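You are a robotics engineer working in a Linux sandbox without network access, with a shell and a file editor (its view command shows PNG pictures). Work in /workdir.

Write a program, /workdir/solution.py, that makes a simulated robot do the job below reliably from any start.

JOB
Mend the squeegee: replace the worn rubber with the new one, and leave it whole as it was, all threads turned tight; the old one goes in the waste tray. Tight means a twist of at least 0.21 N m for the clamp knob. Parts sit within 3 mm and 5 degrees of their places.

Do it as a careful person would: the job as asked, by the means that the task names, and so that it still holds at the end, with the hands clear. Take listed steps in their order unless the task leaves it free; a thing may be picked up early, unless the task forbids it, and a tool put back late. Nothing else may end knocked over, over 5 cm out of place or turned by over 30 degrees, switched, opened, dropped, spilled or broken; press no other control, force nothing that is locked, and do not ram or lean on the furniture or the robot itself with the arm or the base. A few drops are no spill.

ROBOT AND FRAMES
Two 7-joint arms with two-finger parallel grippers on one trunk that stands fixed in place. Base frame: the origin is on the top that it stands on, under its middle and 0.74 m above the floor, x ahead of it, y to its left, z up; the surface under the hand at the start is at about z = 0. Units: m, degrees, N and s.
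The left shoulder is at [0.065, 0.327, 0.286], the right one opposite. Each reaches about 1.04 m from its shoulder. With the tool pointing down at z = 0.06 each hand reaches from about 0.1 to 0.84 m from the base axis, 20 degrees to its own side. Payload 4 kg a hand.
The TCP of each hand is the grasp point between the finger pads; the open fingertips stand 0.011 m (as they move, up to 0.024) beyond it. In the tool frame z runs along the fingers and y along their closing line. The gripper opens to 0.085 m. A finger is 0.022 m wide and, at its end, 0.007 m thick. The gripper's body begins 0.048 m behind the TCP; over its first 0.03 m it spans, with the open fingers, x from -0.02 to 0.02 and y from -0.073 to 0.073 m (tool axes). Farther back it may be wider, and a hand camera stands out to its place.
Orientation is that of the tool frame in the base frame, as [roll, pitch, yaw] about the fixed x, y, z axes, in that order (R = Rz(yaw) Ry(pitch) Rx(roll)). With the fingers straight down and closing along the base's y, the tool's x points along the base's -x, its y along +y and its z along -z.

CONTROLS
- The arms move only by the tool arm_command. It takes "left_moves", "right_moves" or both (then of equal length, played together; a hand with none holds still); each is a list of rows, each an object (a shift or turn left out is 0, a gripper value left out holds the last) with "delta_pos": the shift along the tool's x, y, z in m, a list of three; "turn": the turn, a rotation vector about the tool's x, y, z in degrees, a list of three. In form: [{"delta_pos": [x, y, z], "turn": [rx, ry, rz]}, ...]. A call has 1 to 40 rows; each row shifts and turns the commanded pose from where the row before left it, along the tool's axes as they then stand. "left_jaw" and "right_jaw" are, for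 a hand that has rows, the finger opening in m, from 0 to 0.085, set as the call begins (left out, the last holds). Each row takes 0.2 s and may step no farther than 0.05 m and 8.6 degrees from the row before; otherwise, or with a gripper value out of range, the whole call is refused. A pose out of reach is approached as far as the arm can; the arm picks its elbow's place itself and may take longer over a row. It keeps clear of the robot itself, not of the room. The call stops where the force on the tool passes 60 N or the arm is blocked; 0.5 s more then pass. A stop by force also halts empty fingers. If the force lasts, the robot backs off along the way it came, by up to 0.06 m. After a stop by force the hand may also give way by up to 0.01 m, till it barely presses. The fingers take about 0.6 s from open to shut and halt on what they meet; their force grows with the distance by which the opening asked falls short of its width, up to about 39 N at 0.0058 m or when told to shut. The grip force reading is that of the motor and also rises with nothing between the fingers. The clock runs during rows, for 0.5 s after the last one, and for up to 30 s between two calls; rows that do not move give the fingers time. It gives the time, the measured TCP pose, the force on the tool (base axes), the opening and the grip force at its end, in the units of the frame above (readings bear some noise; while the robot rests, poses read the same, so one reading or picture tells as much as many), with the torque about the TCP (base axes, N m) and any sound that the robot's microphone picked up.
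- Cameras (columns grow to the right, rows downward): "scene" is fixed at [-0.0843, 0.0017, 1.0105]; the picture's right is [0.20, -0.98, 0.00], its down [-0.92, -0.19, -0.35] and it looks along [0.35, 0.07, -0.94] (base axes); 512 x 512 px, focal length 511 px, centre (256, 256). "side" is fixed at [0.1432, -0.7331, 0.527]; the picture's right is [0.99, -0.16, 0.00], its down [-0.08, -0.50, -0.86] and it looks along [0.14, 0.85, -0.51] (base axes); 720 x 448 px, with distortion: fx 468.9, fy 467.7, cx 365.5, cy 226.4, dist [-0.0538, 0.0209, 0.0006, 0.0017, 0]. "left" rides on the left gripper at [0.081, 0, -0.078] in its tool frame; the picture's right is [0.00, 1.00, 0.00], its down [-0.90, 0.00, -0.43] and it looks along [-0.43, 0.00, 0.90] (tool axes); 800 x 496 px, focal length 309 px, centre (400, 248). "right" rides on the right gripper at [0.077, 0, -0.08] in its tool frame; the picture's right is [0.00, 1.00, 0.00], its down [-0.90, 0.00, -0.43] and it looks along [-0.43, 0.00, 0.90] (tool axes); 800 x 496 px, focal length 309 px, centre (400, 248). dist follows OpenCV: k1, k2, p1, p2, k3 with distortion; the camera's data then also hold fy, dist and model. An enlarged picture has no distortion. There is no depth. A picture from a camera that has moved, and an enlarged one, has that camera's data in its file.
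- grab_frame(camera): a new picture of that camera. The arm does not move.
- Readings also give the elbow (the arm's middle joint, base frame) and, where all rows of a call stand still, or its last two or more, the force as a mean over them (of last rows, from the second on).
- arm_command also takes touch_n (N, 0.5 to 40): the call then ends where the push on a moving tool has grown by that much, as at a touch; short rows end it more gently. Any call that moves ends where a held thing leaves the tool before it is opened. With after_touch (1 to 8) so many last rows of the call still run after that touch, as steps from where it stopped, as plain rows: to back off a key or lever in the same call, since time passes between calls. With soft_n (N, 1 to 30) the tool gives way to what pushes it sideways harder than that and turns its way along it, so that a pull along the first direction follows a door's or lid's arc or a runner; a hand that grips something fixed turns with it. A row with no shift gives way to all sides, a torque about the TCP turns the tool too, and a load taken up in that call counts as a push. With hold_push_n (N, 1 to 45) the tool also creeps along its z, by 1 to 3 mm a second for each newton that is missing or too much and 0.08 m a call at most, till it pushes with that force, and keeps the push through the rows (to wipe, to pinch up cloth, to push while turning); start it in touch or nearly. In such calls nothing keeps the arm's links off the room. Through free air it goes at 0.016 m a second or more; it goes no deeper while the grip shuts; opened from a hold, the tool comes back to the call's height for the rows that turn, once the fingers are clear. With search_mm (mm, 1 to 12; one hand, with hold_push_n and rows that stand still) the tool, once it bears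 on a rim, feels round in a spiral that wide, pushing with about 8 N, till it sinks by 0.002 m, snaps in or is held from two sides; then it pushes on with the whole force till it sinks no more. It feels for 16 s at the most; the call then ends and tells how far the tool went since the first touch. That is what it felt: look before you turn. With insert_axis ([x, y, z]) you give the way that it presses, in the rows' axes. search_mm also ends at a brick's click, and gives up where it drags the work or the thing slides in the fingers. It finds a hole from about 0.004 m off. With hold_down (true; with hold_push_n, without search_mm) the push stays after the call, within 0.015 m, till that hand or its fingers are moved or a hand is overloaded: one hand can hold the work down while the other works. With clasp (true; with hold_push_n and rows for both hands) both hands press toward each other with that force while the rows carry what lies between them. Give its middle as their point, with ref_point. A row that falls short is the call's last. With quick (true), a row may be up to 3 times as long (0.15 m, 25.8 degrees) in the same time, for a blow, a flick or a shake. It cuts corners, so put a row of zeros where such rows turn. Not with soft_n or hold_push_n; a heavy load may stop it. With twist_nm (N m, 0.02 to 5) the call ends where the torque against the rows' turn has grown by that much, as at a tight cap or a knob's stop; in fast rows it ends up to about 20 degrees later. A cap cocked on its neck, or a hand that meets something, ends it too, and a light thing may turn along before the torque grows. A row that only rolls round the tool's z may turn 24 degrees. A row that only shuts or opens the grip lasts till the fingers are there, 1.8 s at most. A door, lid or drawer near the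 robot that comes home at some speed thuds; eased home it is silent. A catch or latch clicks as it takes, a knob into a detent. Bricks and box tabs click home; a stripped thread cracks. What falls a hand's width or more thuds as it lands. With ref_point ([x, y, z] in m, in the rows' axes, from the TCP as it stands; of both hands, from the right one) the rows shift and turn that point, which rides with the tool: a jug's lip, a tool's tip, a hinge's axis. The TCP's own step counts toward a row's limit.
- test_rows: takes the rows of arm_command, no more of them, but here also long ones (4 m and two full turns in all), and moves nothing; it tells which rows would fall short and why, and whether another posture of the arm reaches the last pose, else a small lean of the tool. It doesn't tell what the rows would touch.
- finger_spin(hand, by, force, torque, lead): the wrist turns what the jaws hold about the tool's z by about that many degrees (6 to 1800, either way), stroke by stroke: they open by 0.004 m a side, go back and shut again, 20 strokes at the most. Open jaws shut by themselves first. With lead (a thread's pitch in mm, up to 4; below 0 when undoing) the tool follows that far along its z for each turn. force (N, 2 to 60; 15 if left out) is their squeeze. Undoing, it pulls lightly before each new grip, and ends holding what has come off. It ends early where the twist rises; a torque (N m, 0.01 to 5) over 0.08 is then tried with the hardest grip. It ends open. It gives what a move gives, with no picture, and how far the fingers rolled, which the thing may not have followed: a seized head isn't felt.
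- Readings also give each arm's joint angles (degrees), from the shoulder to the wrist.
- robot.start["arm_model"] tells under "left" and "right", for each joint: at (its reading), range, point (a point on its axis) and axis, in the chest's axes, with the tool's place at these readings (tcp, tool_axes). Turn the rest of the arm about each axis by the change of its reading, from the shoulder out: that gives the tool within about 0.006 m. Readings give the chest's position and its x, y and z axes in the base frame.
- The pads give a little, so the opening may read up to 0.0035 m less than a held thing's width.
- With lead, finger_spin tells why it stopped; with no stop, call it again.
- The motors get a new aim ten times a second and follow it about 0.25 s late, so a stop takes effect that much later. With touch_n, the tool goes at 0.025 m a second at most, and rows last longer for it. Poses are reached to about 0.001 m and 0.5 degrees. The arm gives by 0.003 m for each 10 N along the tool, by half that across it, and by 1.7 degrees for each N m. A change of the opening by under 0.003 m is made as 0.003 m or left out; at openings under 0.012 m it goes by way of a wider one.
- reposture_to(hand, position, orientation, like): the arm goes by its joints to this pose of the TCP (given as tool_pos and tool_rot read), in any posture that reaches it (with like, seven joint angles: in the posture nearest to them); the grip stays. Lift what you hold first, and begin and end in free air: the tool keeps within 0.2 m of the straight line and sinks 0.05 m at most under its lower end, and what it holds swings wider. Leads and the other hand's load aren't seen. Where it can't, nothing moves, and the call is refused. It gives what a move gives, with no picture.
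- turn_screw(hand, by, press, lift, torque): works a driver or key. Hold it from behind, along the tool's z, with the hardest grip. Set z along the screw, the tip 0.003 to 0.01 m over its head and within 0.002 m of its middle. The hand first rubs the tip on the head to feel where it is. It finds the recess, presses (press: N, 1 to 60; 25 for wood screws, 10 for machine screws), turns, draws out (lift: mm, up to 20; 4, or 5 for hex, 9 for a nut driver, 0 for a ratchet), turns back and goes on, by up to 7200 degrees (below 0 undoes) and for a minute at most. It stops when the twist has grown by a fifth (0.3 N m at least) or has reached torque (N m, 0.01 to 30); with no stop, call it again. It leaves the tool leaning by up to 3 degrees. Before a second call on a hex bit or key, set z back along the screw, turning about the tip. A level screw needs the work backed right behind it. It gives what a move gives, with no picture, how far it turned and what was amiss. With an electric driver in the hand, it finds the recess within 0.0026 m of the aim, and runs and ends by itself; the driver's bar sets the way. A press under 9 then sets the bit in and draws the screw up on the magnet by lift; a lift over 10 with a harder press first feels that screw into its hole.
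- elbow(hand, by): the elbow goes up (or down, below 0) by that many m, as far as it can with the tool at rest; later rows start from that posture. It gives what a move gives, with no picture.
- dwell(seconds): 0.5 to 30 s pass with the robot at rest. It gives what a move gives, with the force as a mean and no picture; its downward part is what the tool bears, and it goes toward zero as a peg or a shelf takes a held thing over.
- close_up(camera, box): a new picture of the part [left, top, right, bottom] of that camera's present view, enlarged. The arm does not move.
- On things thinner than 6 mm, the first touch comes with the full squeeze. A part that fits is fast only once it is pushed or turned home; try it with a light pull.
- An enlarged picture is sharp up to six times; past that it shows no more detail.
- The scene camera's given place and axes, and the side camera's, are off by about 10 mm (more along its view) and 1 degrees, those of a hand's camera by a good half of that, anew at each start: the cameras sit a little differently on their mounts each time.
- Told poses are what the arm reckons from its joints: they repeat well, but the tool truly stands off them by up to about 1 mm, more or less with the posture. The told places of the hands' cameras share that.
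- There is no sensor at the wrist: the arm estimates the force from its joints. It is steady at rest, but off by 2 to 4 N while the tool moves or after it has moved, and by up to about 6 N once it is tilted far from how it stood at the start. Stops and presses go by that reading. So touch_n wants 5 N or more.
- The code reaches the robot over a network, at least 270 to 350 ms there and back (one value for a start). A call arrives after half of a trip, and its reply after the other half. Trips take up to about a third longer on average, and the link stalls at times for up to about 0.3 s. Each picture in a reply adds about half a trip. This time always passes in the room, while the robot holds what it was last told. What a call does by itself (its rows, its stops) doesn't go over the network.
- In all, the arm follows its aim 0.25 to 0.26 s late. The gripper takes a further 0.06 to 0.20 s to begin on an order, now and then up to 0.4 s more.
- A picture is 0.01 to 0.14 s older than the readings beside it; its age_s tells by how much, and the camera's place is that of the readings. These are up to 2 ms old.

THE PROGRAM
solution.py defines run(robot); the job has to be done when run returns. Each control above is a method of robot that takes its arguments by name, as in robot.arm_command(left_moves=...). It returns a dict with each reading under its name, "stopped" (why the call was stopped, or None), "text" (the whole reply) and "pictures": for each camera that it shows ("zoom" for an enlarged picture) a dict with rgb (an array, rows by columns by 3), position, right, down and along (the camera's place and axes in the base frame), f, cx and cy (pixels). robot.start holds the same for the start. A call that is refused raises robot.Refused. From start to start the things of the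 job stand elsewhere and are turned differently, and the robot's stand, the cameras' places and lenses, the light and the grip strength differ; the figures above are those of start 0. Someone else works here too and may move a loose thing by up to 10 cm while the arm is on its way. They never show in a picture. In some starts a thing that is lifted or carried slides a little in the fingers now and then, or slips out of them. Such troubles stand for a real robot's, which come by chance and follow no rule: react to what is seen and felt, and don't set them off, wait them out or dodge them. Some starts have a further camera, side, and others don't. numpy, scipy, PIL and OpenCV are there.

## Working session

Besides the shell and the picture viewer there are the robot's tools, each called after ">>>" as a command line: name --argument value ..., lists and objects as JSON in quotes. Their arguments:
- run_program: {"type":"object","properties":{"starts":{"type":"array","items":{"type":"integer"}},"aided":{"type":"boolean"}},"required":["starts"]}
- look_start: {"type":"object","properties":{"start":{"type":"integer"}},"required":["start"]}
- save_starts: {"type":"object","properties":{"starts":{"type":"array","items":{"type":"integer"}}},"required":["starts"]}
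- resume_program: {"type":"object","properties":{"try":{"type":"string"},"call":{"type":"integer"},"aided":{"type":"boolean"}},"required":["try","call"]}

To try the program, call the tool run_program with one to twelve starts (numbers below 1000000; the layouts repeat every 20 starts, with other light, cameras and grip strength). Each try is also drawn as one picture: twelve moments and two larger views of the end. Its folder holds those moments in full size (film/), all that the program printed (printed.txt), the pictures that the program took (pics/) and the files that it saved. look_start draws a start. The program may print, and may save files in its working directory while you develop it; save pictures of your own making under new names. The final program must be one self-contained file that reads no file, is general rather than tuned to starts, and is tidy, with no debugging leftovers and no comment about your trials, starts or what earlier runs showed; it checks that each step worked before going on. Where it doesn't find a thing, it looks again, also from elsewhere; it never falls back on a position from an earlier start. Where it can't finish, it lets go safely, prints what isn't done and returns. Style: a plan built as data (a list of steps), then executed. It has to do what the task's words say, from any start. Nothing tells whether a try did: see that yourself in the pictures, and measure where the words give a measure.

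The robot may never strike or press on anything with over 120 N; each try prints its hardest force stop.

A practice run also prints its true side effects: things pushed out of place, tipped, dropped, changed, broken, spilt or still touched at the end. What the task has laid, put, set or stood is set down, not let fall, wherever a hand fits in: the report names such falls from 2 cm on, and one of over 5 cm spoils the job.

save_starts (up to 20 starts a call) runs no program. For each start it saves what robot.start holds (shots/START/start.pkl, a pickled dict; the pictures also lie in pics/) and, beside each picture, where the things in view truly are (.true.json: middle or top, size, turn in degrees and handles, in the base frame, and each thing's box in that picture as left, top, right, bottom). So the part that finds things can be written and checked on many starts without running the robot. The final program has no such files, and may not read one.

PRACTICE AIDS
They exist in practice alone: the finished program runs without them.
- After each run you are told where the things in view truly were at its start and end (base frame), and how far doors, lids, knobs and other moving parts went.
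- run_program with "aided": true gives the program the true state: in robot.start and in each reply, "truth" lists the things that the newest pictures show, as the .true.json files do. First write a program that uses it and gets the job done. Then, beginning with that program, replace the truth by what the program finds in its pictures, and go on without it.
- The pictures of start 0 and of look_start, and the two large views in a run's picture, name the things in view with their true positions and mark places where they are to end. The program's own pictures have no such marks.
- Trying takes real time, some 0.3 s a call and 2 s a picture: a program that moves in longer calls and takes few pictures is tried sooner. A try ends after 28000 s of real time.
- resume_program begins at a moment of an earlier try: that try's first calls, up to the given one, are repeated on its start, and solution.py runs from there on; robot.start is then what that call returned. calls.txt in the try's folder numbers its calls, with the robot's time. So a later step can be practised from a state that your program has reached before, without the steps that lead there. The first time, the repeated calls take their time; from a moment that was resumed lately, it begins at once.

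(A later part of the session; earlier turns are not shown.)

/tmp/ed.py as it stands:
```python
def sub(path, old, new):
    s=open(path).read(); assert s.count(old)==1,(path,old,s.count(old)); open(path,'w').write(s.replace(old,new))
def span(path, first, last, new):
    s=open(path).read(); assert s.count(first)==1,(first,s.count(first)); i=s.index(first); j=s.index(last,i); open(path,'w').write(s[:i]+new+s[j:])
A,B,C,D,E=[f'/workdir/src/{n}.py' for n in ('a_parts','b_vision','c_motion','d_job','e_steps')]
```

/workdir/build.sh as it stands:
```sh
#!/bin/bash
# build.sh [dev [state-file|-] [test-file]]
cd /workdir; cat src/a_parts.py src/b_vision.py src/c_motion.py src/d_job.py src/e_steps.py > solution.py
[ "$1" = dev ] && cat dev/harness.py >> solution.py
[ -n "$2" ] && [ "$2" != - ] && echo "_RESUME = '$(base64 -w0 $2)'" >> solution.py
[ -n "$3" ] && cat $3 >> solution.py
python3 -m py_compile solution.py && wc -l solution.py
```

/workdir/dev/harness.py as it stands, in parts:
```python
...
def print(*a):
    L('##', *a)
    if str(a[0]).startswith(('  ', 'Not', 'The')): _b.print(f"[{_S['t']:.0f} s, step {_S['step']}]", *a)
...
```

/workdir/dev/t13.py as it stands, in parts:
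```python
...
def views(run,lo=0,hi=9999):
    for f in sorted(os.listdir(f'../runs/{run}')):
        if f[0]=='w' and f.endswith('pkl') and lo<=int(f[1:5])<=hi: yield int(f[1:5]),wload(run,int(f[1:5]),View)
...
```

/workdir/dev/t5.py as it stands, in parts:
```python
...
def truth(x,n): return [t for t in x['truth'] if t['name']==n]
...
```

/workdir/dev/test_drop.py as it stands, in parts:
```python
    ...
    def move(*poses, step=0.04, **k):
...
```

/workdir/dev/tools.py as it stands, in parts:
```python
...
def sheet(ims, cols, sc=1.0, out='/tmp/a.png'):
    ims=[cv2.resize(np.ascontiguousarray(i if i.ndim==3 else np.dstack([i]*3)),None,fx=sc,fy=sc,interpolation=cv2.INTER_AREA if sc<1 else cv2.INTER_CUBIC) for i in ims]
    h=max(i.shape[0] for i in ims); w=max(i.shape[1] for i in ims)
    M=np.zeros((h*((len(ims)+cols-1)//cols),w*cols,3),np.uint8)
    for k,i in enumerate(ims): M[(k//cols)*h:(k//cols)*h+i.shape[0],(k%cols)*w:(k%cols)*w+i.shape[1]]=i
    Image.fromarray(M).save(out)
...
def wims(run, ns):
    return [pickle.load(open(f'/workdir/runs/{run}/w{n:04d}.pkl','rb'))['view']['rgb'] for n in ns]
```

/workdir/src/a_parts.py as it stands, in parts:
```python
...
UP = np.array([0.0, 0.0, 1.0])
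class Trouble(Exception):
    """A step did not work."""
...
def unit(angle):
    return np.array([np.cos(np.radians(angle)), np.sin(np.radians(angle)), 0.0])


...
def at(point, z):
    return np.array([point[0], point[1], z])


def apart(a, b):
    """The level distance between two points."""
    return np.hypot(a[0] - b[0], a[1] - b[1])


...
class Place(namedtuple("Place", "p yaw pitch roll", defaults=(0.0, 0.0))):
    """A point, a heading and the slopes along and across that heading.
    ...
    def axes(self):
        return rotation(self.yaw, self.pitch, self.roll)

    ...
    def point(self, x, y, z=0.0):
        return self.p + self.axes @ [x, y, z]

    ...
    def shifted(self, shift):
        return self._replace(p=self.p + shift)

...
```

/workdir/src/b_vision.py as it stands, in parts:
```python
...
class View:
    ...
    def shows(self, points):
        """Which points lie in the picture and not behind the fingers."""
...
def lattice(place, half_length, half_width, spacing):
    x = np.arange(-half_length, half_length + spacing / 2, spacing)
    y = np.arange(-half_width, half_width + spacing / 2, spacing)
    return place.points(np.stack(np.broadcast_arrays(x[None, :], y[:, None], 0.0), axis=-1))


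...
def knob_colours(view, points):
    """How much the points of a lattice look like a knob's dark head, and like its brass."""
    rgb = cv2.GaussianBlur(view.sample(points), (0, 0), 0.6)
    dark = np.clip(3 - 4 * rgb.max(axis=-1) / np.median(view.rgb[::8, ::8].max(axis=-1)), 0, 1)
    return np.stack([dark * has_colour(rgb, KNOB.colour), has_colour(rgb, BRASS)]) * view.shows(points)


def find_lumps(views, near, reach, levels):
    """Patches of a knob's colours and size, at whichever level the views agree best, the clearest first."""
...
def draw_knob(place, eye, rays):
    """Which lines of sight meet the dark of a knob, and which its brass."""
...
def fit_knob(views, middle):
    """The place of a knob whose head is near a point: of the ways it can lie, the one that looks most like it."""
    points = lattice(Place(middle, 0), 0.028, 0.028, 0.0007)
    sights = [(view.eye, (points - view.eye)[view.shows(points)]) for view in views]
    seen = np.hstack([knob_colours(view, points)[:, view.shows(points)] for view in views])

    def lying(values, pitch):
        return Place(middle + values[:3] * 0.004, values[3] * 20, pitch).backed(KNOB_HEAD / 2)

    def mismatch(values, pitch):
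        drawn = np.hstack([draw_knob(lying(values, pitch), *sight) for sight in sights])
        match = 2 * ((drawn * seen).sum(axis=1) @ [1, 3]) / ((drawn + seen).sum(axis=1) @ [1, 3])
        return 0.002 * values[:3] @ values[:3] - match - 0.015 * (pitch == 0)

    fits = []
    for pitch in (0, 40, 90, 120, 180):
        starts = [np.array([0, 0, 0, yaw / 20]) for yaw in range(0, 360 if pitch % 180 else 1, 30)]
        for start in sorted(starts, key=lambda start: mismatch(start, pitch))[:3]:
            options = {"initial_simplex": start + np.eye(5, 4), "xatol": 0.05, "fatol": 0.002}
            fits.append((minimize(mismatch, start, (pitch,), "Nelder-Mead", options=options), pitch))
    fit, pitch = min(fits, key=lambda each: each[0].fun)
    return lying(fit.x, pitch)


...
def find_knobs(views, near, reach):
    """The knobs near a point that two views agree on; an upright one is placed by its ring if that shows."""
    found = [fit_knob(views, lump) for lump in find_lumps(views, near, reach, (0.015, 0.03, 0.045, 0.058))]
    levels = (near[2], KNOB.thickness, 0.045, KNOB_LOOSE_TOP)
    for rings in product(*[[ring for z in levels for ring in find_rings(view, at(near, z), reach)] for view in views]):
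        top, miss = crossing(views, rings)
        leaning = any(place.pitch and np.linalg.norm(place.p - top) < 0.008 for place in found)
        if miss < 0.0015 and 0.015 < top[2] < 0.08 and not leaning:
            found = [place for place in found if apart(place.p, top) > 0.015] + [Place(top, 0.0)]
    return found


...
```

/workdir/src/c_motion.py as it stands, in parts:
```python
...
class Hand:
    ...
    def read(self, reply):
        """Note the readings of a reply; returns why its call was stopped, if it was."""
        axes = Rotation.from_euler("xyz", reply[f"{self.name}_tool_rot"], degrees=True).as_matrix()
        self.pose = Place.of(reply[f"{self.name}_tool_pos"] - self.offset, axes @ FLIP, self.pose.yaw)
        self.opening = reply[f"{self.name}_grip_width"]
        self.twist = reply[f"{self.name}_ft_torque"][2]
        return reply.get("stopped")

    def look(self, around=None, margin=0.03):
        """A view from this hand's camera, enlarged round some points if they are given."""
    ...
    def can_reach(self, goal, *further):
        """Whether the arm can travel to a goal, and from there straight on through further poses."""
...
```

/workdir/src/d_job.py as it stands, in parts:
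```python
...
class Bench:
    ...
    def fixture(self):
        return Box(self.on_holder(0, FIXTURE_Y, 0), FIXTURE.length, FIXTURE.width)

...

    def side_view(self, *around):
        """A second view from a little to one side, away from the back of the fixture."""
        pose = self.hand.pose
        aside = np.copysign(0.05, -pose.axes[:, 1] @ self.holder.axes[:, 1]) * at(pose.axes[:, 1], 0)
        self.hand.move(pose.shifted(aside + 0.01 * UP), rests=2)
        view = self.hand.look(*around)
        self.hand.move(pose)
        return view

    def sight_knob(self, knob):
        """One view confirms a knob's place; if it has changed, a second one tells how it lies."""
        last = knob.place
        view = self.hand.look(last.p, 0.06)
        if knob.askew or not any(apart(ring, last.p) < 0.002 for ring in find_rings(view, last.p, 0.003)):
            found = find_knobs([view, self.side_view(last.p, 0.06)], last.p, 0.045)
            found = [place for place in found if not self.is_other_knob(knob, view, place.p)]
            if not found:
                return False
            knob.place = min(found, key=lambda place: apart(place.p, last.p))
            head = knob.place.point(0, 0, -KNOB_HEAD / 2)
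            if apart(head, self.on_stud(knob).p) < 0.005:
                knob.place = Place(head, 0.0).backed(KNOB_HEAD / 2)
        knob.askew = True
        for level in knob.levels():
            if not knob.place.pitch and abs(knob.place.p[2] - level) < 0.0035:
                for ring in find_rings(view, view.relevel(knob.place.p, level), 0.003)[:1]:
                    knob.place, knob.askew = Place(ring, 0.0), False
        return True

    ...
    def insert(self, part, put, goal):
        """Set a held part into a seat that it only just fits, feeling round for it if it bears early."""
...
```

>>> run_program --starts '[18,10,2,15]' --aided true

```text
start 18: the program ran to its end; ended at 1029 s after 572 calls; force stops 0; side effects: none; picture: runs/026_start18/film.png
truly, at the start (base frame, m): new rubber middle [0.277, 0.335, 0.019], turned -86.0 degrees; clamp bar middle [0.314, 0.01, 0.04], turned -90.0 degrees; clamp knob middle [0.328, 0.076, 0.045], turned -90.0 degrees; clamp knob middle [0.328, -0.056, 0.045], turned -90.0 degrees; worn rubber middle [0.29, 0.01, 0.025], turned -90.0 degrees; waste top [0.447, -0.318, 0.004], turned -58.0 degrees; squeegee leaflet middle [0.501, 0.131, 0.133], turned -84.0 degrees; waste tray middle [0.447, -0.318, 0.015], turned -58.0 degrees; squeegee holder middle [0.32, 0.01, 0.032], turned -90.0 degrees; carton middle [0.67, -0.45, 0.04], turned -85.0 degrees; ribbed rest middle [0.277, 0.335, 0.007], turned -86.0 degrees
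truly, at the end (base frame, m): new rubber middle [0.277, 0.335, 0.019], turned -86.0 degrees; clamp bar middle [0.313, 0.009, 0.04], turned -90.0 degrees; clamp knob middle [0.328, 0.075, 0.051], turned 143.0 degrees; clamp knob middle [0.327, -0.057, 0.051], turned 38.0 degrees; worn rubber middle [0.289, 0.009, 0.025], turned -90.0 degrees; waste top [0.447, -0.318, 0.004], turned -58.0 degrees
[508 s, step 7]    the clamp bar does not lie as expected
[698 s, step 9]    the clamp bar does not lie as expected
real 797 robot 1028.6

start 10: the program ran to its end; ended at 1053 s after 599 calls; force stops 0; side effects: none; picture: runs/026_start10/film.png
truly, at the start (base frame, m): new rubber middle [0.303, 0.29, 0.019], turned -82.0 degrees; clamp bar middle [0.314, 0.01, 0.04], turned -90.0 degrees; clamp knob middle [0.328, 0.076, 0.045], turned -90.0 degrees; clamp knob middle [0.328, -0.056, 0.045], turned -90.0 degrees; worn rubber middle [0.29, 0.01, 0.025], turned -90.0 degrees; waste top [0.208, -0.304, 0.004], turned -91.0 degrees; squeegee leaflet middle [0.619, -0.055, 0.133], turned -90.0 degrees; ribbed rest middle [0.303, 0.29, 0.007], turned -82.0 degrees; squeegee holder middle [0.32, 0.01, 0.032], turned -90.0 degrees; carton middle [0.67, -0.45, 0.04], turned -85.0 degrees; waste tray middle [0.208, -0.304, 0.015], turned -91.0 degrees
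truly, at the end (base frame, m): new rubber middle [0.303, 0.29, 0.019], turned -82.0 degrees; clamp bar middle [0.313, 0.009, 0.04], turned -90.0 degrees; clamp knob middle [0.328, 0.075, 0.051], turned 143.0 degrees; clamp knob middle [0.328, -0.057, 0.051], turned 140.0 degrees; worn rubber middle [0.29, 0.009, 0.025], turned -90.0 degrees; waste top [0.208, -0.304, 0.004], turned -91.0 degrees
[523 s, step 7]    the clamp bar does not lie as expected
[697 s, step 9]    the clamp bar does not lie as expected
[1001 s, step 11]    the second knob does not lie as expected
real 822 robot 1053.3

start 2: the program ran to its end; ended at 968 s after 548 calls; force stops 0; side effects: none; picture: runs/026_start2/film.png
truly, at the start (base frame, m): new rubber middle [0.231, 0.309, 0.019], turned -112.0 degrees; clamp bar middle [0.314, 0.06, 0.04], turned -90.0 degrees; clamp knob middle [0.328, 0.126, 0.045], turned -90.0 degrees; clamp knob middle [0.328, -0.006, 0.045], turned -90.0 degrees; worn rubber middle [0.29, 0.06, 0.025], turned -90.0 degrees; waste top [0.391, -0.296, 0.004], turned -85.0 degrees; squeegee leaflet middle [0.543, 0.152, 0.133], turned -91.0 degrees; waste tray middle [0.391, -0.296, 0.015], turned -85.0 degrees; squeegee holder middle [0.32, 0.06, 0.032], turned -90.0 degrees; ribbed rest middle [0.231, 0.309, 0.007], turned -112.0 degrees
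truly, at the end (base frame, m): new rubber middle [0.231, 0.309, 0.019], turned -112.0 degrees; clamp bar middle [0.313, 0.06, 0.04], turned -90.0 degrees; clamp knob middle [-0.056, 0.087, 0.011], turned 45.0 degrees; clamp knob middle [0.198, -0.09, 0.011], turned 36.0 degrees; worn rubber middle [0.289, 0.06, 0.025], turned -90.0 degrees; waste top [0.391, -0.296, 0.004], turned -85.0 degrees
[489 s, step 7]    the clamp bar does not lie as expected
[519 s, step 7]    the clamp bar does not lie as expected
[715 s, step 9]    the clamp bar does not lie as expected
[744 s, step 9]    there is no room for the hand at the clamp bar
[934 s, step 10]    the right hand fell short of its goal
[948 s, step 10]    the first knob does not lie as expected
[968 s, step 10]    no hand reaches there
[968 s, step 10]    no hand reaches there
[968 s, step 10]    no hand reaches there
[968 s, step 10]    no hand reaches there
[968 s, step 10] Not done put_on
Traceback (most recent call last):
  File "solution.py", line 1649, in run
    elif _TEST: _TEST(Mending(robot))
                ~~~~~^^^^^^^^^^^^^^^^
  File "solution.py", line 1684, in _TEST
    _go(job, job.put_on, k)
    ~~~^^^^^^^^^^^^^^^^^^^^
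  File "solution.py", line 1660, in _go
    print('Not done', action.__name__); job.retire(); raise SystemError('test failed')
                                                      ^^^^^^^^^^^^^^^^^^^^^^^^^^^^^^^^
SystemError: test failed

real 758 robot 967.7

start 15: the program ran to its end; ended at 994 s after 545 calls; force stops 0; side effects: none; picture: runs/026_start15/film.png
truly, at the start (base frame, m): new rubber middle [0.219, 0.254, 0.019], turned -70.0 degrees; clamp bar middle [0.314, -0.04, 0.04], turned -90.0 degrees; clamp knob middle [0.328, 0.026, 0.045], turned -90.0 degrees; clamp knob middle [0.328, -0.106, 0.045], turned -90.0 degrees; worn rubber middle [0.29, -0.04, 0.025], turned -90.0 degrees; waste top [0.379, -0.399, 0.004], turned -57.0 degrees; squeegee leaflet middle [0.59, 0.049, 0.133], turned -99.0 degrees; waste tray middle [0.379, -0.399, 0.015], turned -57.0 degrees; squeegee holder middle [0.32, -0.04, 0.032], turned -90.0 degrees; carton middle [0.67, -0.5, 0.04], turned -85.0 degrees; ribbed rest middle [0.219, 0.254, 0.007], turned -70.0 degrees
truly, at the end (base frame, m): new rubber middle [0.219, 0.254, 0.019], turned -70.0 degrees; clamp bar middle [0.314, -0.041, 0.04], turned -90.0 degrees; clamp knob middle [0.328, 0.025, 0.051], turned 38.0 degrees; clamp knob middle [0.328, -0.107, 0.051], turned 40.0 degrees; worn rubber middle [0.29, -0.041, 0.025], turned -90.0 degrees; waste top [0.379, -0.399, 0.004], turned -57.0 degrees
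[506 s, step 7]    the clamp bar does not lie as expected
[536 s, step 7]    the clamp bar does not lie as expected
[698 s, step 9]    the clamp bar does not lie as expected
real 789 robot 993.6
```

```bash
cd /workdir; grep -v -E "settle|rolls" runs/026_start2/log.txt | tail -62 | cut -c1-260
```

```text
[794 #433]   lower [ 0.2 -0.2  4.5] [ 0.2 -0.1  0.1] [66, 39, -6, 117, 11, 28, 9]
[798 #437]   sight clamp bar at [188.8  61.4   5. ] ypr -90.0 0.0 0.0 ERR [-0.2 -1.6 -0.5] 0.0 tilt 0
[798 #438]   choose left cost 0.0 ([189.0, 53.0, 31.0], 90, 0, 0) ([313.0, 51.0, 60.0], 90, 0, 0)
[804 #443]   stud [327.1 125.9  49. ] [0.1 0.4 0. ]
[806 #446]   stud [326.7  -6.7  49. ] [ 0.2 -0.1  0. ]
[806 #446]   holder [318.9  59.6   0. ] -90.16 [([0.319, 0.059, 0.032], -90.0)]
[812 #450]   sight clamp bar at [188.6  62.4   5. ] ypr -90.0 0.0 0.0 ERR [-0.4 -0.6 -0.5] 0.0 tilt 0
[815 #452]   lower [-0.7  0.5 -0.9] [ 0.1 -0.1 -0.1] [61, 32, -6, 133, 12, 15, 13]
[818 #455]   in hand w=0.014 [  7.9   0.5 -25.7] [-180.2   -0.2    0.1] clamp bar at [187.5  62.4   4.6] ypr -90.1 -0.3 0.2 ERR [-0.5 -0.5 -0.9] -0.1 tilt 0
[824 #459]   in hand w=0.014 [  7.9   0.7 -25.6] [-180.1   -0.1    0.1] clamp bar at [311.8  59.5  64.4] ypr -90.1 0.4 -0.1 ERR [-0.1 -0.5 -0.1] -0.1 tilt 1
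[831 #461]   > arm_command stopped in row 17 (left hand): touch
[831 #461]   lower [0.3 0.2 4.3] [0.  0.1 0.2] [39, 33, -11, 118, 11, 30, 32]
[835 #465]   sight clamp bar at [313.3  59.8  34.5] ypr -90.2 0.0 0.0 ERR [ 0.3 -0.2  0. ] -0.2 tilt 0
[835 #465]   state 9 misplace
[847 #470]   retired left [-36, 2, 40, 96, -1, 83, 61]
[847 #471]   choose right cost 14.0 ([108.0, 131.0, 32.0], -120, 0, 0) ([43.0, 79.0, 32.0], -120, 0, 0)
[863 #479]   sight first knob at [108.5 130.8  21. ] ypr 0.0 0.0 0.0 ERR [-0.5 -0.2 -0.5] -40.0 tilt 0
[867 #481]   lower [ 0.1 -0.1  0.4] [-0.4 -0.4 -0.1] [72, 44, -17, 102, 19, 37, -41]
[870 #484]   in hand w=0.0308 [ -0.1  -0.  -11.3] [120.4  -0.2   0.2] first knob at [108.5 130.7  21. ] ypr 0.0 -0.0 0.0 ERR [-0.5 -0.3 -0.5] -40.0 tilt 0
[876 #488]   in hand w=0.0308 [ -0.1   0.1 -11.3] [120.4  -0.2   0.2] first knob at [42.9 78.4 30.3] ypr 0.5 -0.2 0.1 ERR [-0.   0.4 -0.2] -39.5 tilt 0
[879 #489]   > arm_command stopped in row 7 (right hand): touch
[879 #489]   lower [-0.5 -0.3  4.1] [ 0.1  0.3 -0.1] [82, 39, -15, 113, 20, 30, -51]
[883 #493]   sight first knob at [42.8 78.9 21. ] ypr 0.0 0.0 0.0 ERR [-0.2 -0.1 -0.5] -40.0 tilt 0
[883 #493] MISPLACED first knob at [42.8 78.9 21. ] ypr 0.0 0.0 0.0 ERR [-0.2 -0.1 -0.5] -40.0 tilt 0
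[899 #500]   retired right [-40, 2, 36, 95, -1, 84, 61]
[899 #500] STEP put_on first knob
[899 #500]   state 10 put_on
[899 #501]   choose right cost 0.5 ([108.0, 131.0, 32.0], 0, 0, 0) ([327.0, 126.0, 72.0], 0, 0, 0)
[913 #508]   stud [327.1 125.8  48. ] [0.  0.2 0. ]
[924 #516]   sight first knob NONE
[934 #525]   > arm_command right hand out of reach, approached as far as the arm can: row 2 (row 2: the arm would meet the robot's body; short by 0.025 m and 0.0 degrees)
[934 #525] ##    the right hand fell short of its goal
[936 #527]   state 10 put_on
[936 #528]   > test_rows right hand would fall short: row 1, 2, 3, 4, 5, 6, 7, 8 (row 1: the arm would meet the robot's body; short by 0.008 m and 30.0 degrees; another posture of the arm reaches the last pose)
[936 #529]   > test_rows right hand would fall short: row 1, 2, 3, 4 (row 1: the arm would meet the robot's body; short by 0.008 m and 30.0 degrees; another posture of the arm reaches the last pose)
[936 #530]   > test_rows right hand would fall short: row 1, 2, 3, 4, 5, 6, 7, 8 (row 1: the arm would meet the robot's body; short by 0.009 m and 40.0 degrees; another posture of the arm reaches the last pose)
[936 #531]   > test_rows right hand would fall short: row 1, 2, 3, 4 (row 1: the arm would meet the robot's body; short by 0.009 m and 40.0 degrees; another posture of the arm reaches the last pose)
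[936 #532]   choose right cost 5.7 ([47.0, 84.0, 34.0], 40, 20, 0) ([114.0, 135.0, 34.0], 40, 20, 0)
[948 #540]   sight first knob at [ 6.4 42.7 40.4] ypr 211.3 40.0 0.0 ASKEW ERR [ 68.2 -40.8  21.4] -13.7 tilt 0
[948 #540] ##    the first knob does not lie as expected
[952 #542]   state 10 put_on
[968 #548]   retired right [-44, 2, 31, 95, -1, 84, 61]
[968 #548] ##    no hand reaches there
[968 #548]   state 10 put_on
[968 #548] ##    no hand reaches there
[968 #548]   state 10 put_on
[968 #548] ##    no hand reaches there
[968 #548]   state 10 put_on
[968 #548] ##    no hand reaches there
[968 #548] ## Not done put_on
[968 #548] Traceback (most recent call last):
  File "solution.py", line 1649, in run
    elif _TEST: _TEST(Mending(robot))
                ~~~~~^^^^^^^^^^^^^^^^
  File "solution.py", line 1684, in _TEST
    _go(job, job.put_on, k)
    ~~~^^^^^^^^^^^^^^^^^^^^
  File "solution.py", line 1660, in _go
    print('Not done', action.__name__); job.retire(); raise SystemError('test failed')
                                                      ^^^^^^^^^^^^^^^^^^^^^^^^^^^^^^^^
SystemError: test failed
```

```bash
cd /workdir; for s in 18 10 15; do echo == $s; grep -E "MISPL|choose|##|STEP| > " runs/026_start$s/log.txt | grep -v -E "touch|finger_spin|test_rows" | tail -32 | cut -c1-200; done
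```

```text
== 18
[26 #12] STEP new 
[107 #66] STEP find_supplies 
[107 #66] STEP new first knob
[107 #67]   choose right cost 2.8 ([327.0, 77.0, 66.0], -120, 0, 0) ([199.0, 161.0, 32.0], 0, 0, 0)
[252 #124] STEP new second knob
[267 #131]   choose left cost 2.9 ([326.0, -55.0, 66.0], 0, 0, 0) ([198.0, -139.0, 32.0], 120, 0, 0)
[417 #190] STEP clear_away clamp bar
[417 #191]   choose left cost 1.9 ([313.0, 3.0, 60.0], 90, 0, 0) ([189.0, 4.0, 31.0], 90, 0, 0)
[445 #210]   choose left cost 20.6 ([188.0, -67.0, 20.0], 90, 0, 0) ([136.0, -55.0, 20.0], 101, 0, 0)
[474 #230] MISPLACED clamp bar at [120.8  22.7   5. ] ypr -78.6 0.0 0.0 ERR [-0.2 -0.3 -0.5] -0.6 tilt 0
[487 #236] STEP seat clamp bar
[487 #237]   choose right cost 0.3 ([188.0, 19.0, 31.0], -90, 0, 0) ([313.0, 19.0, 60.0], -90, 0, 0)
[508 #252] ##    the clamp bar does not lie as expected
[523 #260]   choose left cost 3.9 ([137.0, -53.0, 20.0], 102, 0, 0) ([189.0, -69.0, 20.0], 90, 0, 0)
[562 #285]   choose left cost 0.0 ([189.0, 2.0, 31.0], 90, 0, 0) ([312.0, 2.0, 60.0], 90, 0, 0)
[608 #318] STEP clear_away clamp bar
[608 #319]   choose left cost 1.8 ([311.0, 2.0, 60.0], 90, 0, 0) ([187.0, 2.0, 31.0], 90, 0, 0)
[633 #336]   choose left cost 20.4 ([188.0, -68.0, 20.0], 90, 0, 0) ([133.0, -64.0, 20.0], 99, 0, 0)
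[662 #357] MISPLACED clamp bar at [120.7  13.3   5. ] ypr -81.2 0.0 0.0 ERR [-0.3 -0.7 -0.5] -0.2 tilt 0
[677 #363] STEP seat clamp bar
[677 #364]   choose left cost 0.3 ([188.0, 2.0, 31.0], 90, 0, 0) ([311.0, 2.0, 60.0], 90, 0, 0)
[698 #379] ##    the clamp bar does not lie as expected
[713 #387]   choose left cost 3.8 ([132.0, -62.0, 20.0], 99, 0, 0) ([177.0, -67.0, 20.0], 90, 0, 0)
[752 #412]   choose left cost 0.0 ([177.0, 4.0, 31.0], 90, 0, 0) ([312.0, 3.0, 60.0], 90, 0, 0)
[803 #446]   choose right cost 14.1 ([199.0, 162.0, 32.0], -120, 0, 0) ([48.0, 76.0, 32.0], -120, 0, 0)
[841 #469] MISPLACED first knob at [47.2 76.8 21. ] ypr 0.0 0.0 0.0 ERR [-1.8 -0.2 -0.5] -43.0 tilt 0
[857 #476] STEP put_on first knob
[857 #477]   choose right cost 1.9 ([47.0, 77.0, 32.0], -100, 0, 0) ([326.0, 76.0, 72.0], 0, 0, 0)
[919 #510]   choose left cost 14.7 ([199.0, -139.0, 32.0], 140, 0, 0) ([57.0, -75.0, 32.0], 140, 0, 0)
[956 #532] MISPLACED second knob at [ 56.8 -75.3  21. ] ypr 0.0 0.0 0.0 ERR [-1.2  1.7 -0.5] -36.0 tilt 0
[972 #539] STEP put_on second knob
[972 #540]   choose left cost 0.2 ([57.0, -75.0, 32.0], 120, 0, 0) ([325.0, -56.0, 72.0], 120, 0, 0)
== 10
[107 #66] STEP new first knob
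[124 #73]   choose right cost 2.6 ([328.0, 76.0, 66.0], -120, 0, 0) ([200.0, 159.0, 32.0], 0, 0, 0)
[278 #132] STEP new second knob
[278 #133]   choose right cost 3.9 ([329.0, -56.0, 66.0], -120, 0, 0) ([110.0, 129.0, 32.0], 0, 0, 0)
[424 #191] STEP clear_away clamp bar
[424 #192]   choose right cost 2.1 ([314.0, 17.0, 60.0], -90, 0, 0) ([190.0, 17.0, 31.0], -90, 0, 0)
[452 #211]   choose right cost 19.8 ([191.0, 87.0, 20.0], -90, 0, 0) ([125.0, 71.0, 20.0], -96, 0, 0)
[482 #232] MISPLACED clamp bar at [117.7  -8.8   5. ] ypr -95.2 0.0 0.0 ERR [ 0.7  0.2 -0.5] -0.2 tilt 0
[496 #238] STEP seat clamp bar
[496 #239]   choose left cost 0.3 ([191.0, 1.0, 31.0], 90, 0, 0) ([314.0, 1.0, 60.0], 90, 0, 0)
[523 #259] ##    the clamp bar does not lie as expected
[536 #267]   choose right cost 3.7 ([125.0, 69.0, 20.0], -96, 0, 0) ([180.0, 66.0, 20.0], -90, 0, 0)
[572 #290]   choose right cost 0.0 ([181.0, -6.0, 31.0], -90, 0, 0) ([314.0, 17.0, 60.0], -90, 0, 0)
[610 #317] STEP clear_away clamp bar
[610 #318]   choose right cost 1.8 ([314.0, 17.0, 60.0], -89, 0, 0) ([190.0, 16.0, 31.0], -90, 0, 0)
[633 #335]   choose right cost 20.3 ([191.0, 86.0, 20.0], -90, 0, 0) ([130.0, 65.0, 20.0], -97, 0, 0)
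[661 #355] MISPLACED clamp bar at [120.6 -15.3   5. ] ypr -97.2 0.0 0.0 ERR [ 0.6 -0.3 -0.5] -0.2 tilt 0
[675 #361] STEP seat clamp bar
[675 #362]   choose right cost 0.3 ([191.0, 16.0, 31.0], -90, 0, 0) ([314.0, 17.0, 60.0], -90, 0, 0)
[697 #377] ##    the clamp bar does not lie as expected
[711 #385]   choose right cost 3.7 ([131.0, 63.0, 20.0], -97, 0, 0) ([180.0, 66.0, 20.0], -90, 0, 0)
[758 #414]   choose left cost 0.3 ([182.0, -23.0, 31.0], 91, 0, 0) ([315.0, 1.0, 60.0], 90, 0, 0)
[818 #455]   choose right cost 14.2 ([198.0, 159.0, 32.0], -120, 0, 0) ([41.0, 81.0, 32.0], -120, 0, 0)
[854 #477] MISPLACED first knob at [40.6 81.4 21. ] ypr 0.0 0.0 0.0 ERR [ 0.6 -0.6 -0.5] -43.0 tilt 0
[870 #484] STEP put_on first knob
[870 #485]   choose right cost 1.9 ([41.0, 81.0, 32.0], -100, 0, 0) ([327.0, 75.0, 72.0], 0, 0, 0)
[916 #513]   choose right cost 14.5 ([108.0, 129.0, 32.0], -100, 0, 0) ([43.0, 82.0, 32.0], -100, 0, 0)
[947 #533] MISPLACED second knob at [43.2 82.  21. ] ypr 0.0 0.0 0.0 ERR [ 0.2  0.  -0.5] -38.0 tilt 0
[962 #540] STEP put_on second knob
[962 #541]   choose right cost 0.5 ([108.0, 129.0, 32.0], 0, 0, 0) ([328.0, -57.0, 72.0], 0, 0, 0)
[1001 #568] ##    the second knob does not lie as expected
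[1004 #571]   choose right cost 1.9 ([43.0, 82.0, 32.0], -100, 0, 0) ([328.0, -57.0, 72.0], 0, 0, 0)
== 15
[108 #66] STEP find_supplies 
[108 #66] STEP new first knob
[108 #67]   choose left cost 3.8 ([328.0, 25.0, 66.0], 0, 0, 0) ([200.0, -191.0, 32.0], 120, 0, 0)
[259 #125] STEP new second knob
[259 #126]   choose left cost 3.1 ([328.0, -107.0, 66.0], 0, 0, 0) ([250.0, -261.0, 32.0], 120, 0, 0)
[413 #183] STEP clear_away clamp bar
[413 #184]   choose left cost 1.9 ([314.0, -49.0, 60.0], 90, 0, 0) ([190.0, -49.0, 31.0], 90, 0, 0)
[443 #204]   choose left cost 19.8 ([190.0, -120.0, 20.0], 90, 0, 0) ([110.0, -100.0, 20.0], 86, 0, 0)
[474 #225] MISPLACED clamp bar at [115.8 -21.3   5. ] ypr -93.9 0.0 0.0 ERR [-1.2 -2.3 -0.5] 0.1 tilt 0
[488 #231] STEP seat clamp bar
[488 #232]   choose right cost 0.3 ([190.0, -34.0, 31.0], -90, 0, 0) ([314.0, -33.0, 60.0], -90, 0, 0)
[506 #246] ##    the clamp bar does not lie as expected
[521 #254]   choose left cost 3.7 ([111.0, -98.0, 20.0], 86, 0, 0) ([170.0, -100.0, 20.0], 90, 0, 0)
[536 #262] ##    the clamp bar does not lie as expected
[540 #265]   choose left cost 0.1 ([206.0, -57.0, 31.0], 84, 0, 0) ([314.0, -50.0, 60.0], 90, 0, 0)
[600 #297] STEP clear_away clamp bar
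[600 #298]   choose left cost 1.8 ([313.0, -50.0, 60.0], 89, 0, 0) ([191.0, -50.0, 31.0], 90, 0, 0)
[629 #318]   choose left cost 20.8 ([190.0, -121.0, 20.0], 90, 0, 0) ([141.0, -64.0, 20.0], 103, 0, 0)
[658 #338] MISPLACED clamp bar at [122.7  12.8   5. ] ypr -76.3 0.0 0.0 ERR [-0.3 -3.2 -0.5] 0.7 tilt 0
[672 #344] STEP seat clamp bar
[672 #345]   choose left cost 0.3 ([190.0, -51.0, 31.0], 90, 0, 0) ([315.0, -50.0, 60.0], 90, 0, 0)
[698 #365] ##    the clamp bar does not lie as expected
[713 #373]   choose left cost 3.8 ([142.0, -64.0, 20.0], 104, 0, 0) ([170.0, -79.0, 20.0], 90, 0, 0)
[752 #398]   choose left cost 0.0 ([171.0, -8.0, 31.0], 90, 0, 0) ([314.0, -50.0, 60.0], 90, 0, 0)
[798 #432]   choose left cost 15.2 ([200.0, -192.0, 32.0], 80, 0, 0) ([41.0, -90.0, 32.0], 80, 0, 0)
[830 #452] MISPLACED first knob at [ 41.4 -90.7  21. ] ypr 0.0 0.0 0.0 ERR [-0.6 -0.7 -0.5] -37.0 tilt 0
[845 #459] STEP put_on first knob
[845 #460]   choose left cost 0.2 ([41.0, -91.0, 32.0], 120, 0, 0) ([328.0, 24.0, 72.0], 120, 0, 0)
[890 #487]   choose left cost 13.9 ([251.0, -262.0, 32.0], 120, 0, 0) ([49.0, -76.0, 32.0], 120, 0, 0)
[920 #505] MISPLACED second knob at [ 49.1 -75.9  21. ] ypr 0.0 0.0 0.0 ERR [-0.9 -0.9 -0.5] -40.0 tilt 0
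[936 #512] STEP put_on second knob
[936 #513]   choose left cost 0.2 ([49.0, -76.0, 32.0], 120, 0, 0) ([328.0, -108.0, 72.0], 120, 0, 0)
```

View /workdir/runs/026_start2/film.png

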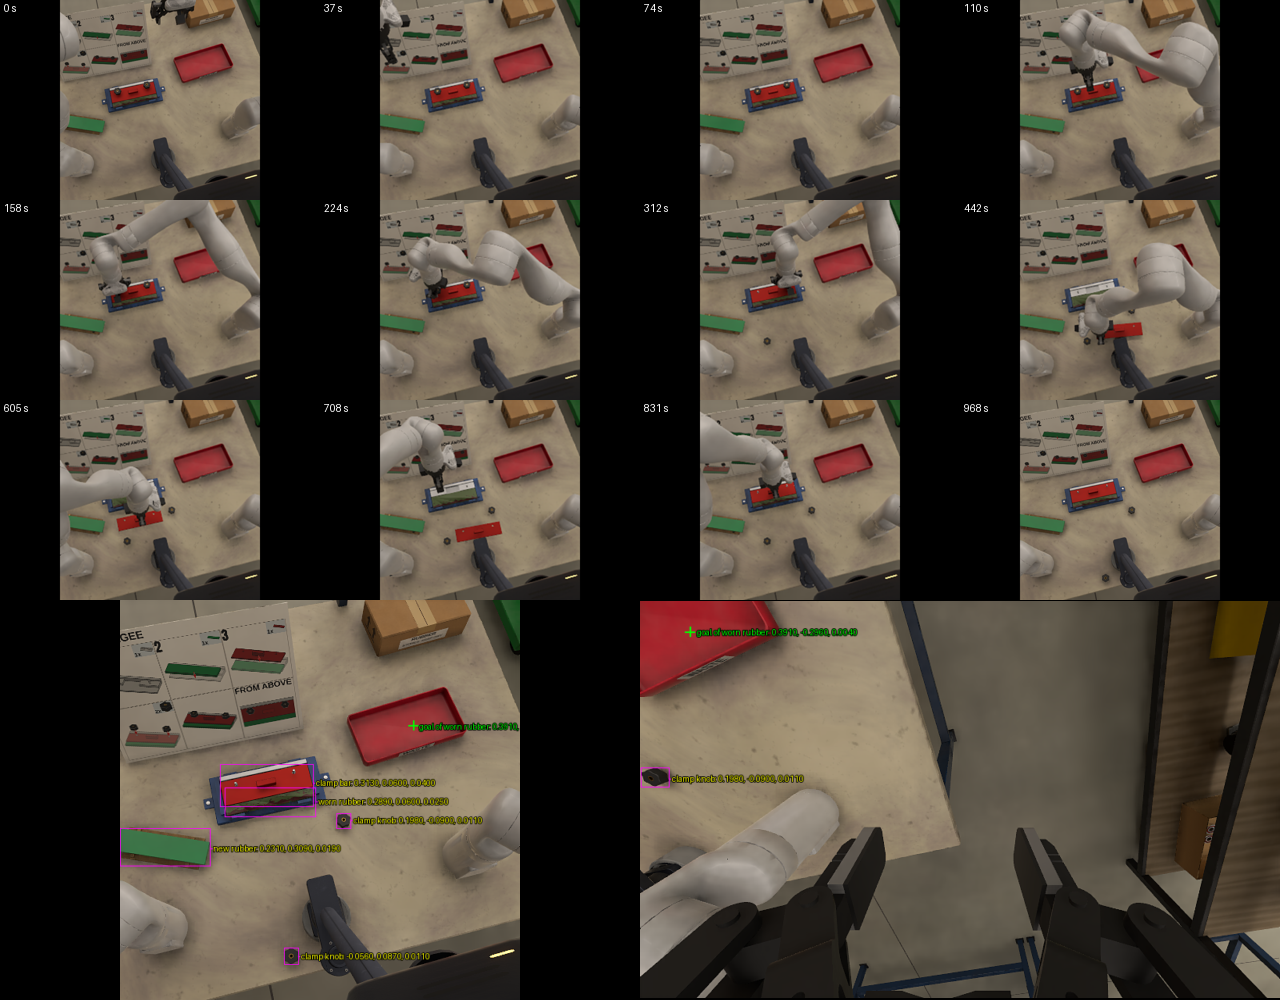

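```bash
cd /workdir/dev; cat t16.py; ls ../runs/026_start2/w05[1-4]*.pkl; cat > /tmp/t.py <<'EOF'
import sys; sys.path.insert(0,'/workdir/dev')
from tools import *
ns=[int(f[-8:-4]) for f in sorted(glob.glob('/workdir/runs/026_start2/w05[1-4]*.pkl'))]
print(ns); sheet(wims('026_start2',ns),4,0.6)
EOF
python3 /tmp/t.py
```

```text
from t13 import *
import time

np.set_printoptions(precision=1,suppress=True,linewidth=170)
def pairs(run):
    last=None
    for n,v in views(run,60):
        if v.around and np.ndim(v.around[0])==1 and v.around[1]==0.06:
            if last and n-last[0]==3 and np.allclose(last[1].around[0],v.around[0]): yield last[0],[last[1],v]
            last=n,v
ims=[];seen=set()
for run in sys.argv[1:]:
    for n,vs in pairs(run):
        near=vs[0].around[0]; t=min(vs[0].truth['clamp knob'],key=lambda t:apart(t['centre'],near))
        key=(run,*np.round(near*200),*np.round(np.array(t['centre'])*200),round(vs[0].tool[0].yaw/20))
        if key in seen: continue
        seen.add(key); t0=time.time()
        F=find_knobs(vs,near,.045)
        s=f"{run} {n} truth off {apart(t['centre'],near)*1e3:.0f} z {t['centre'][2]} tilt {t.get('tilt')}"
        if not F: print(s,'NONE'); continue
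        pl=min(F,key=lambda p:apart(p.p,near)); mid=pl.point(0,0,-.006); q=0; t=min(vs[0].truth['clamp knob'],key=lambda t:apart(t['centre'],mid))
        print(s,len(F),(pl.point(0,0,-.0105)-t['centre'])*1e3,f'yaw {pl.yaw:.0f} pitch {pl.pitch:.0f} / {t.get("tilt")}',round(time.time()-t0,1))
        for v in vs:
            P=lattice(Place(mid,0),.03,.03,.0004); im=(255*(v.sample(P)/255)**.6).astype(np.uint8)
            d=draw_knob(pl,v.eye,(P-v.eye).reshape(-1,3)).reshape(2,*P.shape[:2]).astype(np.uint8)
            for m,c in zip(d,((0,255,0),(255,0,255))): cv2.drawContours(im,cv2.findContours(m,cv2.RETR_LIST,cv2.CHAIN_APPROX_NONE)[0],-1,c)
            cv2.putText(im,f'{run[9:]} {n} {q:.2f}',(2,12),0,.4,(255,255,0)); ims.append(im)
sheet(ims,10)
../runs/026_start2/w0512.pkl
../runs/026_start2/w0515.pkl
../runs/026_start2/w0520.pkl
../runs/026_start2/w0524.pkl
../runs/026_start2/w0536.pkl
../runs/026_start2/w0539.pkl
[512, 515, 520, 524, 536, 539]
```

View /tmp/a.png

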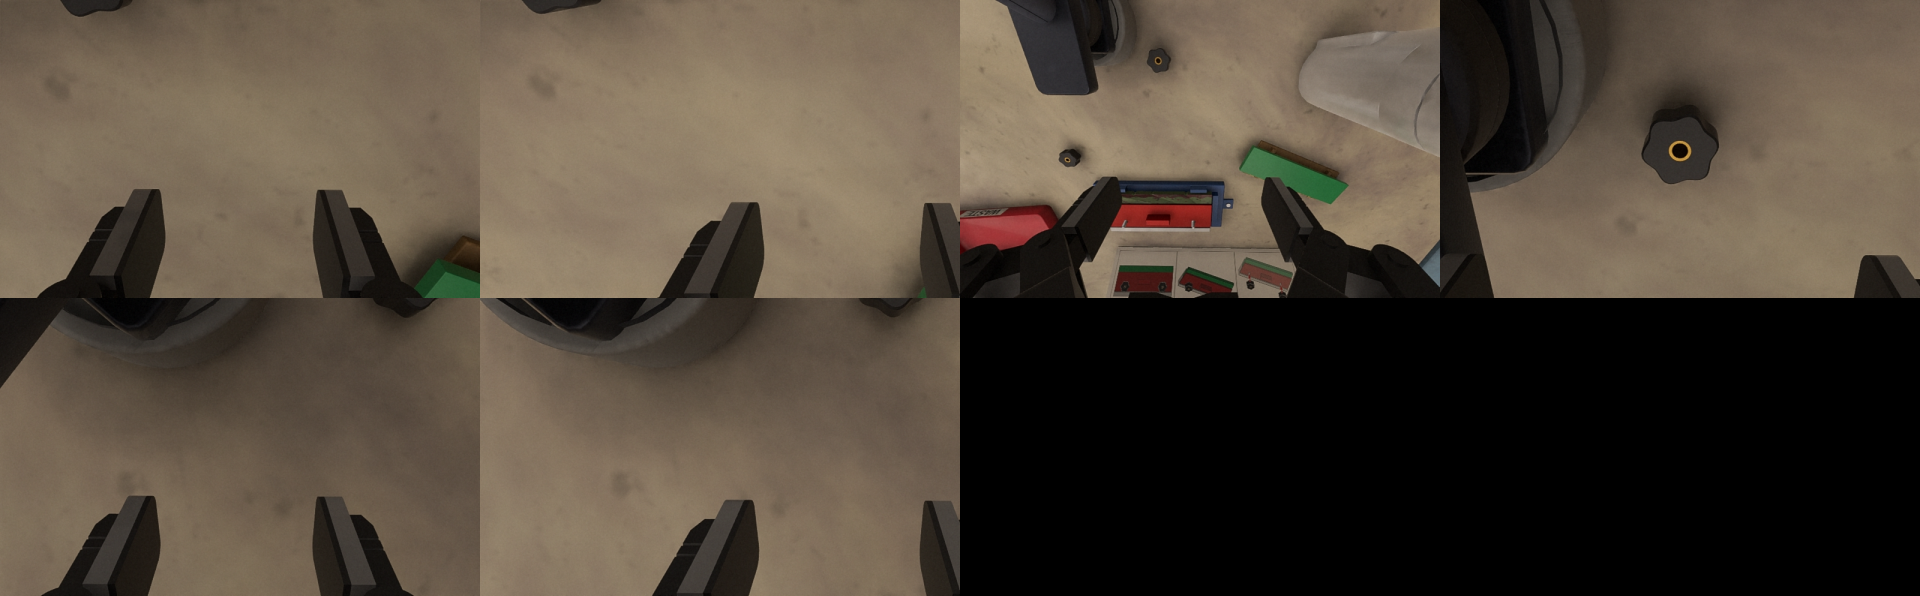

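```bash
cd /workdir/dev; cat > /tmp/t.py <<'EOF'
import sys; sys.path.insert(0,'/workdir/dev')
from t13 import *
np.set_printoptions(precision=1,suppress=True,linewidth=170)
def pairs(run):
    last=None
    for n,v in views(run,60):
        if v.around and np.ndim(v.around[0])==1 and v.around[1]==0.06:
            if last and n-last[0]==3 and np.allclose(last[1].around[0],v.around[0]): yield last[0],[last[1],v]
            last=n,v
def quality(views,pl):
    points = lattice(Place(pl.point(0,0,-.006), 0), 0.028, 0.028, 0.0007)
    sights = [(view.eye, (points - view.eye)[view.shows(points)]) for view in views]
    seen = np.hstack([knob_colours(view, points)[:, view.shows(points)] for view in views])
    drawn = np.hstack([draw_knob(pl, *sight) for sight in sights])
    return 2 * ((drawn * seen).sum(axis=1) @ [1, 3]) / ((drawn + seen).sum(axis=1) @ [1, 3]), drawn.sum(axis=1), seen.sum(axis=1)
seen=set()
for run in sys.argv[1:]:
    for n,vs in pairs(run):
        near=vs[0].around[0]
        key=(run,*np.round(near*200),round(vs[0].tool[0].yaw/20))
        if key in seen: continue
        seen.add(key)
        for lump in find_lumps(vs, near, .045, (0.015, 0.03, 0.045, 0.058)):
            pl=fit_knob(vs,lump); c=pl.point(0,0,-.0105); t=min(vs[0].truth['clamp knob'],key=lambda t:apart(t['centre'],c))
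            print(run,n,f"off {np.linalg.norm(t['centre']-c)*1e3:.0f} pitch {pl.pitch}/{t.get('tilt')} q %.2f %s %s"%quality(vs,pl))
EOF
python3 /tmp/t.py 026_start2 026_start10 020_start1 020_start2 020_start4 020_start6 023_start16 023_start216 2>&1 | tail -70
```

```text
026_start2 536 off 82 pitch 40/0 q 0.60 [2685.   80.] [4346.3    0. ]
026_start10 564 off 12 pitch 0/0 q 0.73 [3675.  148.] [4163.2  202. ]
020_start1 133 off 3 pitch 40/40 q 0.87 [3745.  161.] [3069.8  116. ]
020_start1 140 off 2 pitch 40/40 q 0.86 [3764.  174.] [3069.7  117. ]
020_start1 352 off 1 pitch 40/39 q 0.87 [3182.  177.] [3267.2  136. ]
020_start1 371 off 3 pitch 40/39 q 0.87 [3696.  160.] [3778.9  156. ]
020_start2 132 off 3 pitch 0/0 q 0.85 [3790.  145.] [3725.4  200. ]
020_start2 212 off 1 pitch 0/0 q 0.84 [3406.  147.] [3428.3  246. ]
020_start2 212 off 8 pitch 0/0 q 0.80 [2952.   76.] [3036.5   92. ]
020_start2 650 off 1 pitch 0/0 q 0.73 [3672.  149.] [5412.8  218. ]
020_start2 650 off 3 pitch 0/0 q 0.70 [3356.  142.] [4368.1  319. ]
020_start2 670 off 11 pitch 0/0 q 0.76 [3451.  149.] [3567.7  205. ]
020_start2 713 off 1 pitch 0/0 q 0.86 [3474.  150.] [3298.5  251. ]
020_start2 807 off 1 pitch 120/123 q 0.66 [2113.  589.] [4913.8  751. ]
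020_start2 807 off 1 pitch 0/0 q 0.67 [3536.  151.] [5686.1  349. ]
020_start2 828 off 2 pitch 120/123 q 0.69 [3047.  390.] [5566.  484.]
020_start2 828 off 0 pitch 0/0 q 0.73 [4118.  155.] [6245.4  182. ]
020_start2 835 off 1 pitch 120/123 q 0.71 [2783.  546.] [5379.7  667. ]
020_start2 835 off 1 pitch 0/0 q 0.72 [4032.  150.] [6191.4  182. ]
020_start2 887 off 1 pitch 120/123 q 0.65 [2120.  588.] [4915.1  770. ]
020_start2 887 off 20 pitch 40/0 q 0.59 [3658.  140.] [5057.4  619. ]
020_start2 990 off 15 pitch 0/0 q 0.68 [3715.  153.] [4598.6  210. ]
020_start2 990 off 6 pitch 0/0 q 0.63 [3695.  151.] [5556.3  274. ]
020_start4 133 off 141 pitch 180/0 q 0.90 [3142.  884.] [2882.2  976. ]
020_start4 144 off 142 pitch 180/0 q 0.90 [3295.  969.] [3069.4 1009. ]
020_start4 160 off 1 pitch 90/90 q 0.89 [3020.  445.] [3158.2  467. ]
020_start4 160 off 16 pitch 120/90 q 0.83 [2871.  496.] [2730.9  405. ]
020_start4 180 off 1 pitch 90/90 q 0.89 [2938.  285.] [3188.5  220. ]
020_start4 220 off 1 pitch 90/90 q 0.87 [2819.  326.] [3192.7  258. ]
020_start6 120 off 9 pitch 0/0 q 0.67 [2861.   76.] [4367.1   70. ]
020_start6 132 off 1 pitch 0/0 q 0.73 [3802.  151.] [5424.6  162. ]
020_start6 224 off 2 pitch 90/90 q 0.74 [2719.  253.] [1903.6  141. ]
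020_start6 238 off 7 pitch 120/90 q 0.72 [1908.  361.] [1659.  114.]
023_start216 377 off 1 pitch 0/0 q 0.63 [3733.  149.] [6689.7  205. ]
023_start216 427 off 23 pitch 0/0 q 0.54 [3820.  151.] [6947.3   67. ]
```

```bash
cd /workdir/dev; cat > /tmp/e1.py <<'EOF'
exec(open('/tmp/ed.py').read())
sub(B,'''    """The place of a knob whose head is near a point: of the ways it can lie, the one that looks most like it."""
''','''    """The place of a knob whose head is near a point: of the ways it can lie, the one that looks most like it.

    However it lies, some of its brass shows; without that the answer is None.
    """
''')
sub(B,'''for view in views])

    def lying''','''for view in views])
    if seen[1].sum() < 20:
        return None

    def lying''')
sub(B,'''    found = [fit_knob(views, lump) for lump in find_lumps(views, near, reach, (0.015, 0.03, 0.045, 0.058))]
''','''    lumps = find_lumps(views, near, reach, (0.015, 0.03, 0.045, 0.058))
    found = [place for place in (fit_knob(views, lump) for lump in lumps) if place]
''')
span(D,'    def side_view(self, *around):','    def sight_knob','''    def side_view(self, *around):
        """A second view from a little to one side, if possible away from the back of the fixture."""
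        hand, pose = self.hand, self.hand.pose
        aside = np.copysign(0.05, -pose.axes[:, 1] @ self.holder.axes[:, 1]) * at(pose.axes[:, 1], 0)
        for shift in (aside, -aside, 0.045 * unit(pose.yaw), -0.045 * unit(pose.yaw)):
            there = pose.shifted(shift + 0.01 * UP)
            if hand.can_reach(pose, there):
                hand.move(there, rests=2)
                view = hand.look(*around)
                hand.move(pose)
                return view
        raise Trouble(f"the {hand.name} hand has no room for a second look")

''')
EOF
python3 /tmp/e1.py; cd ..; ./build.sh dev - dev/test_drop.py
```

```text
1702 solution.py
```

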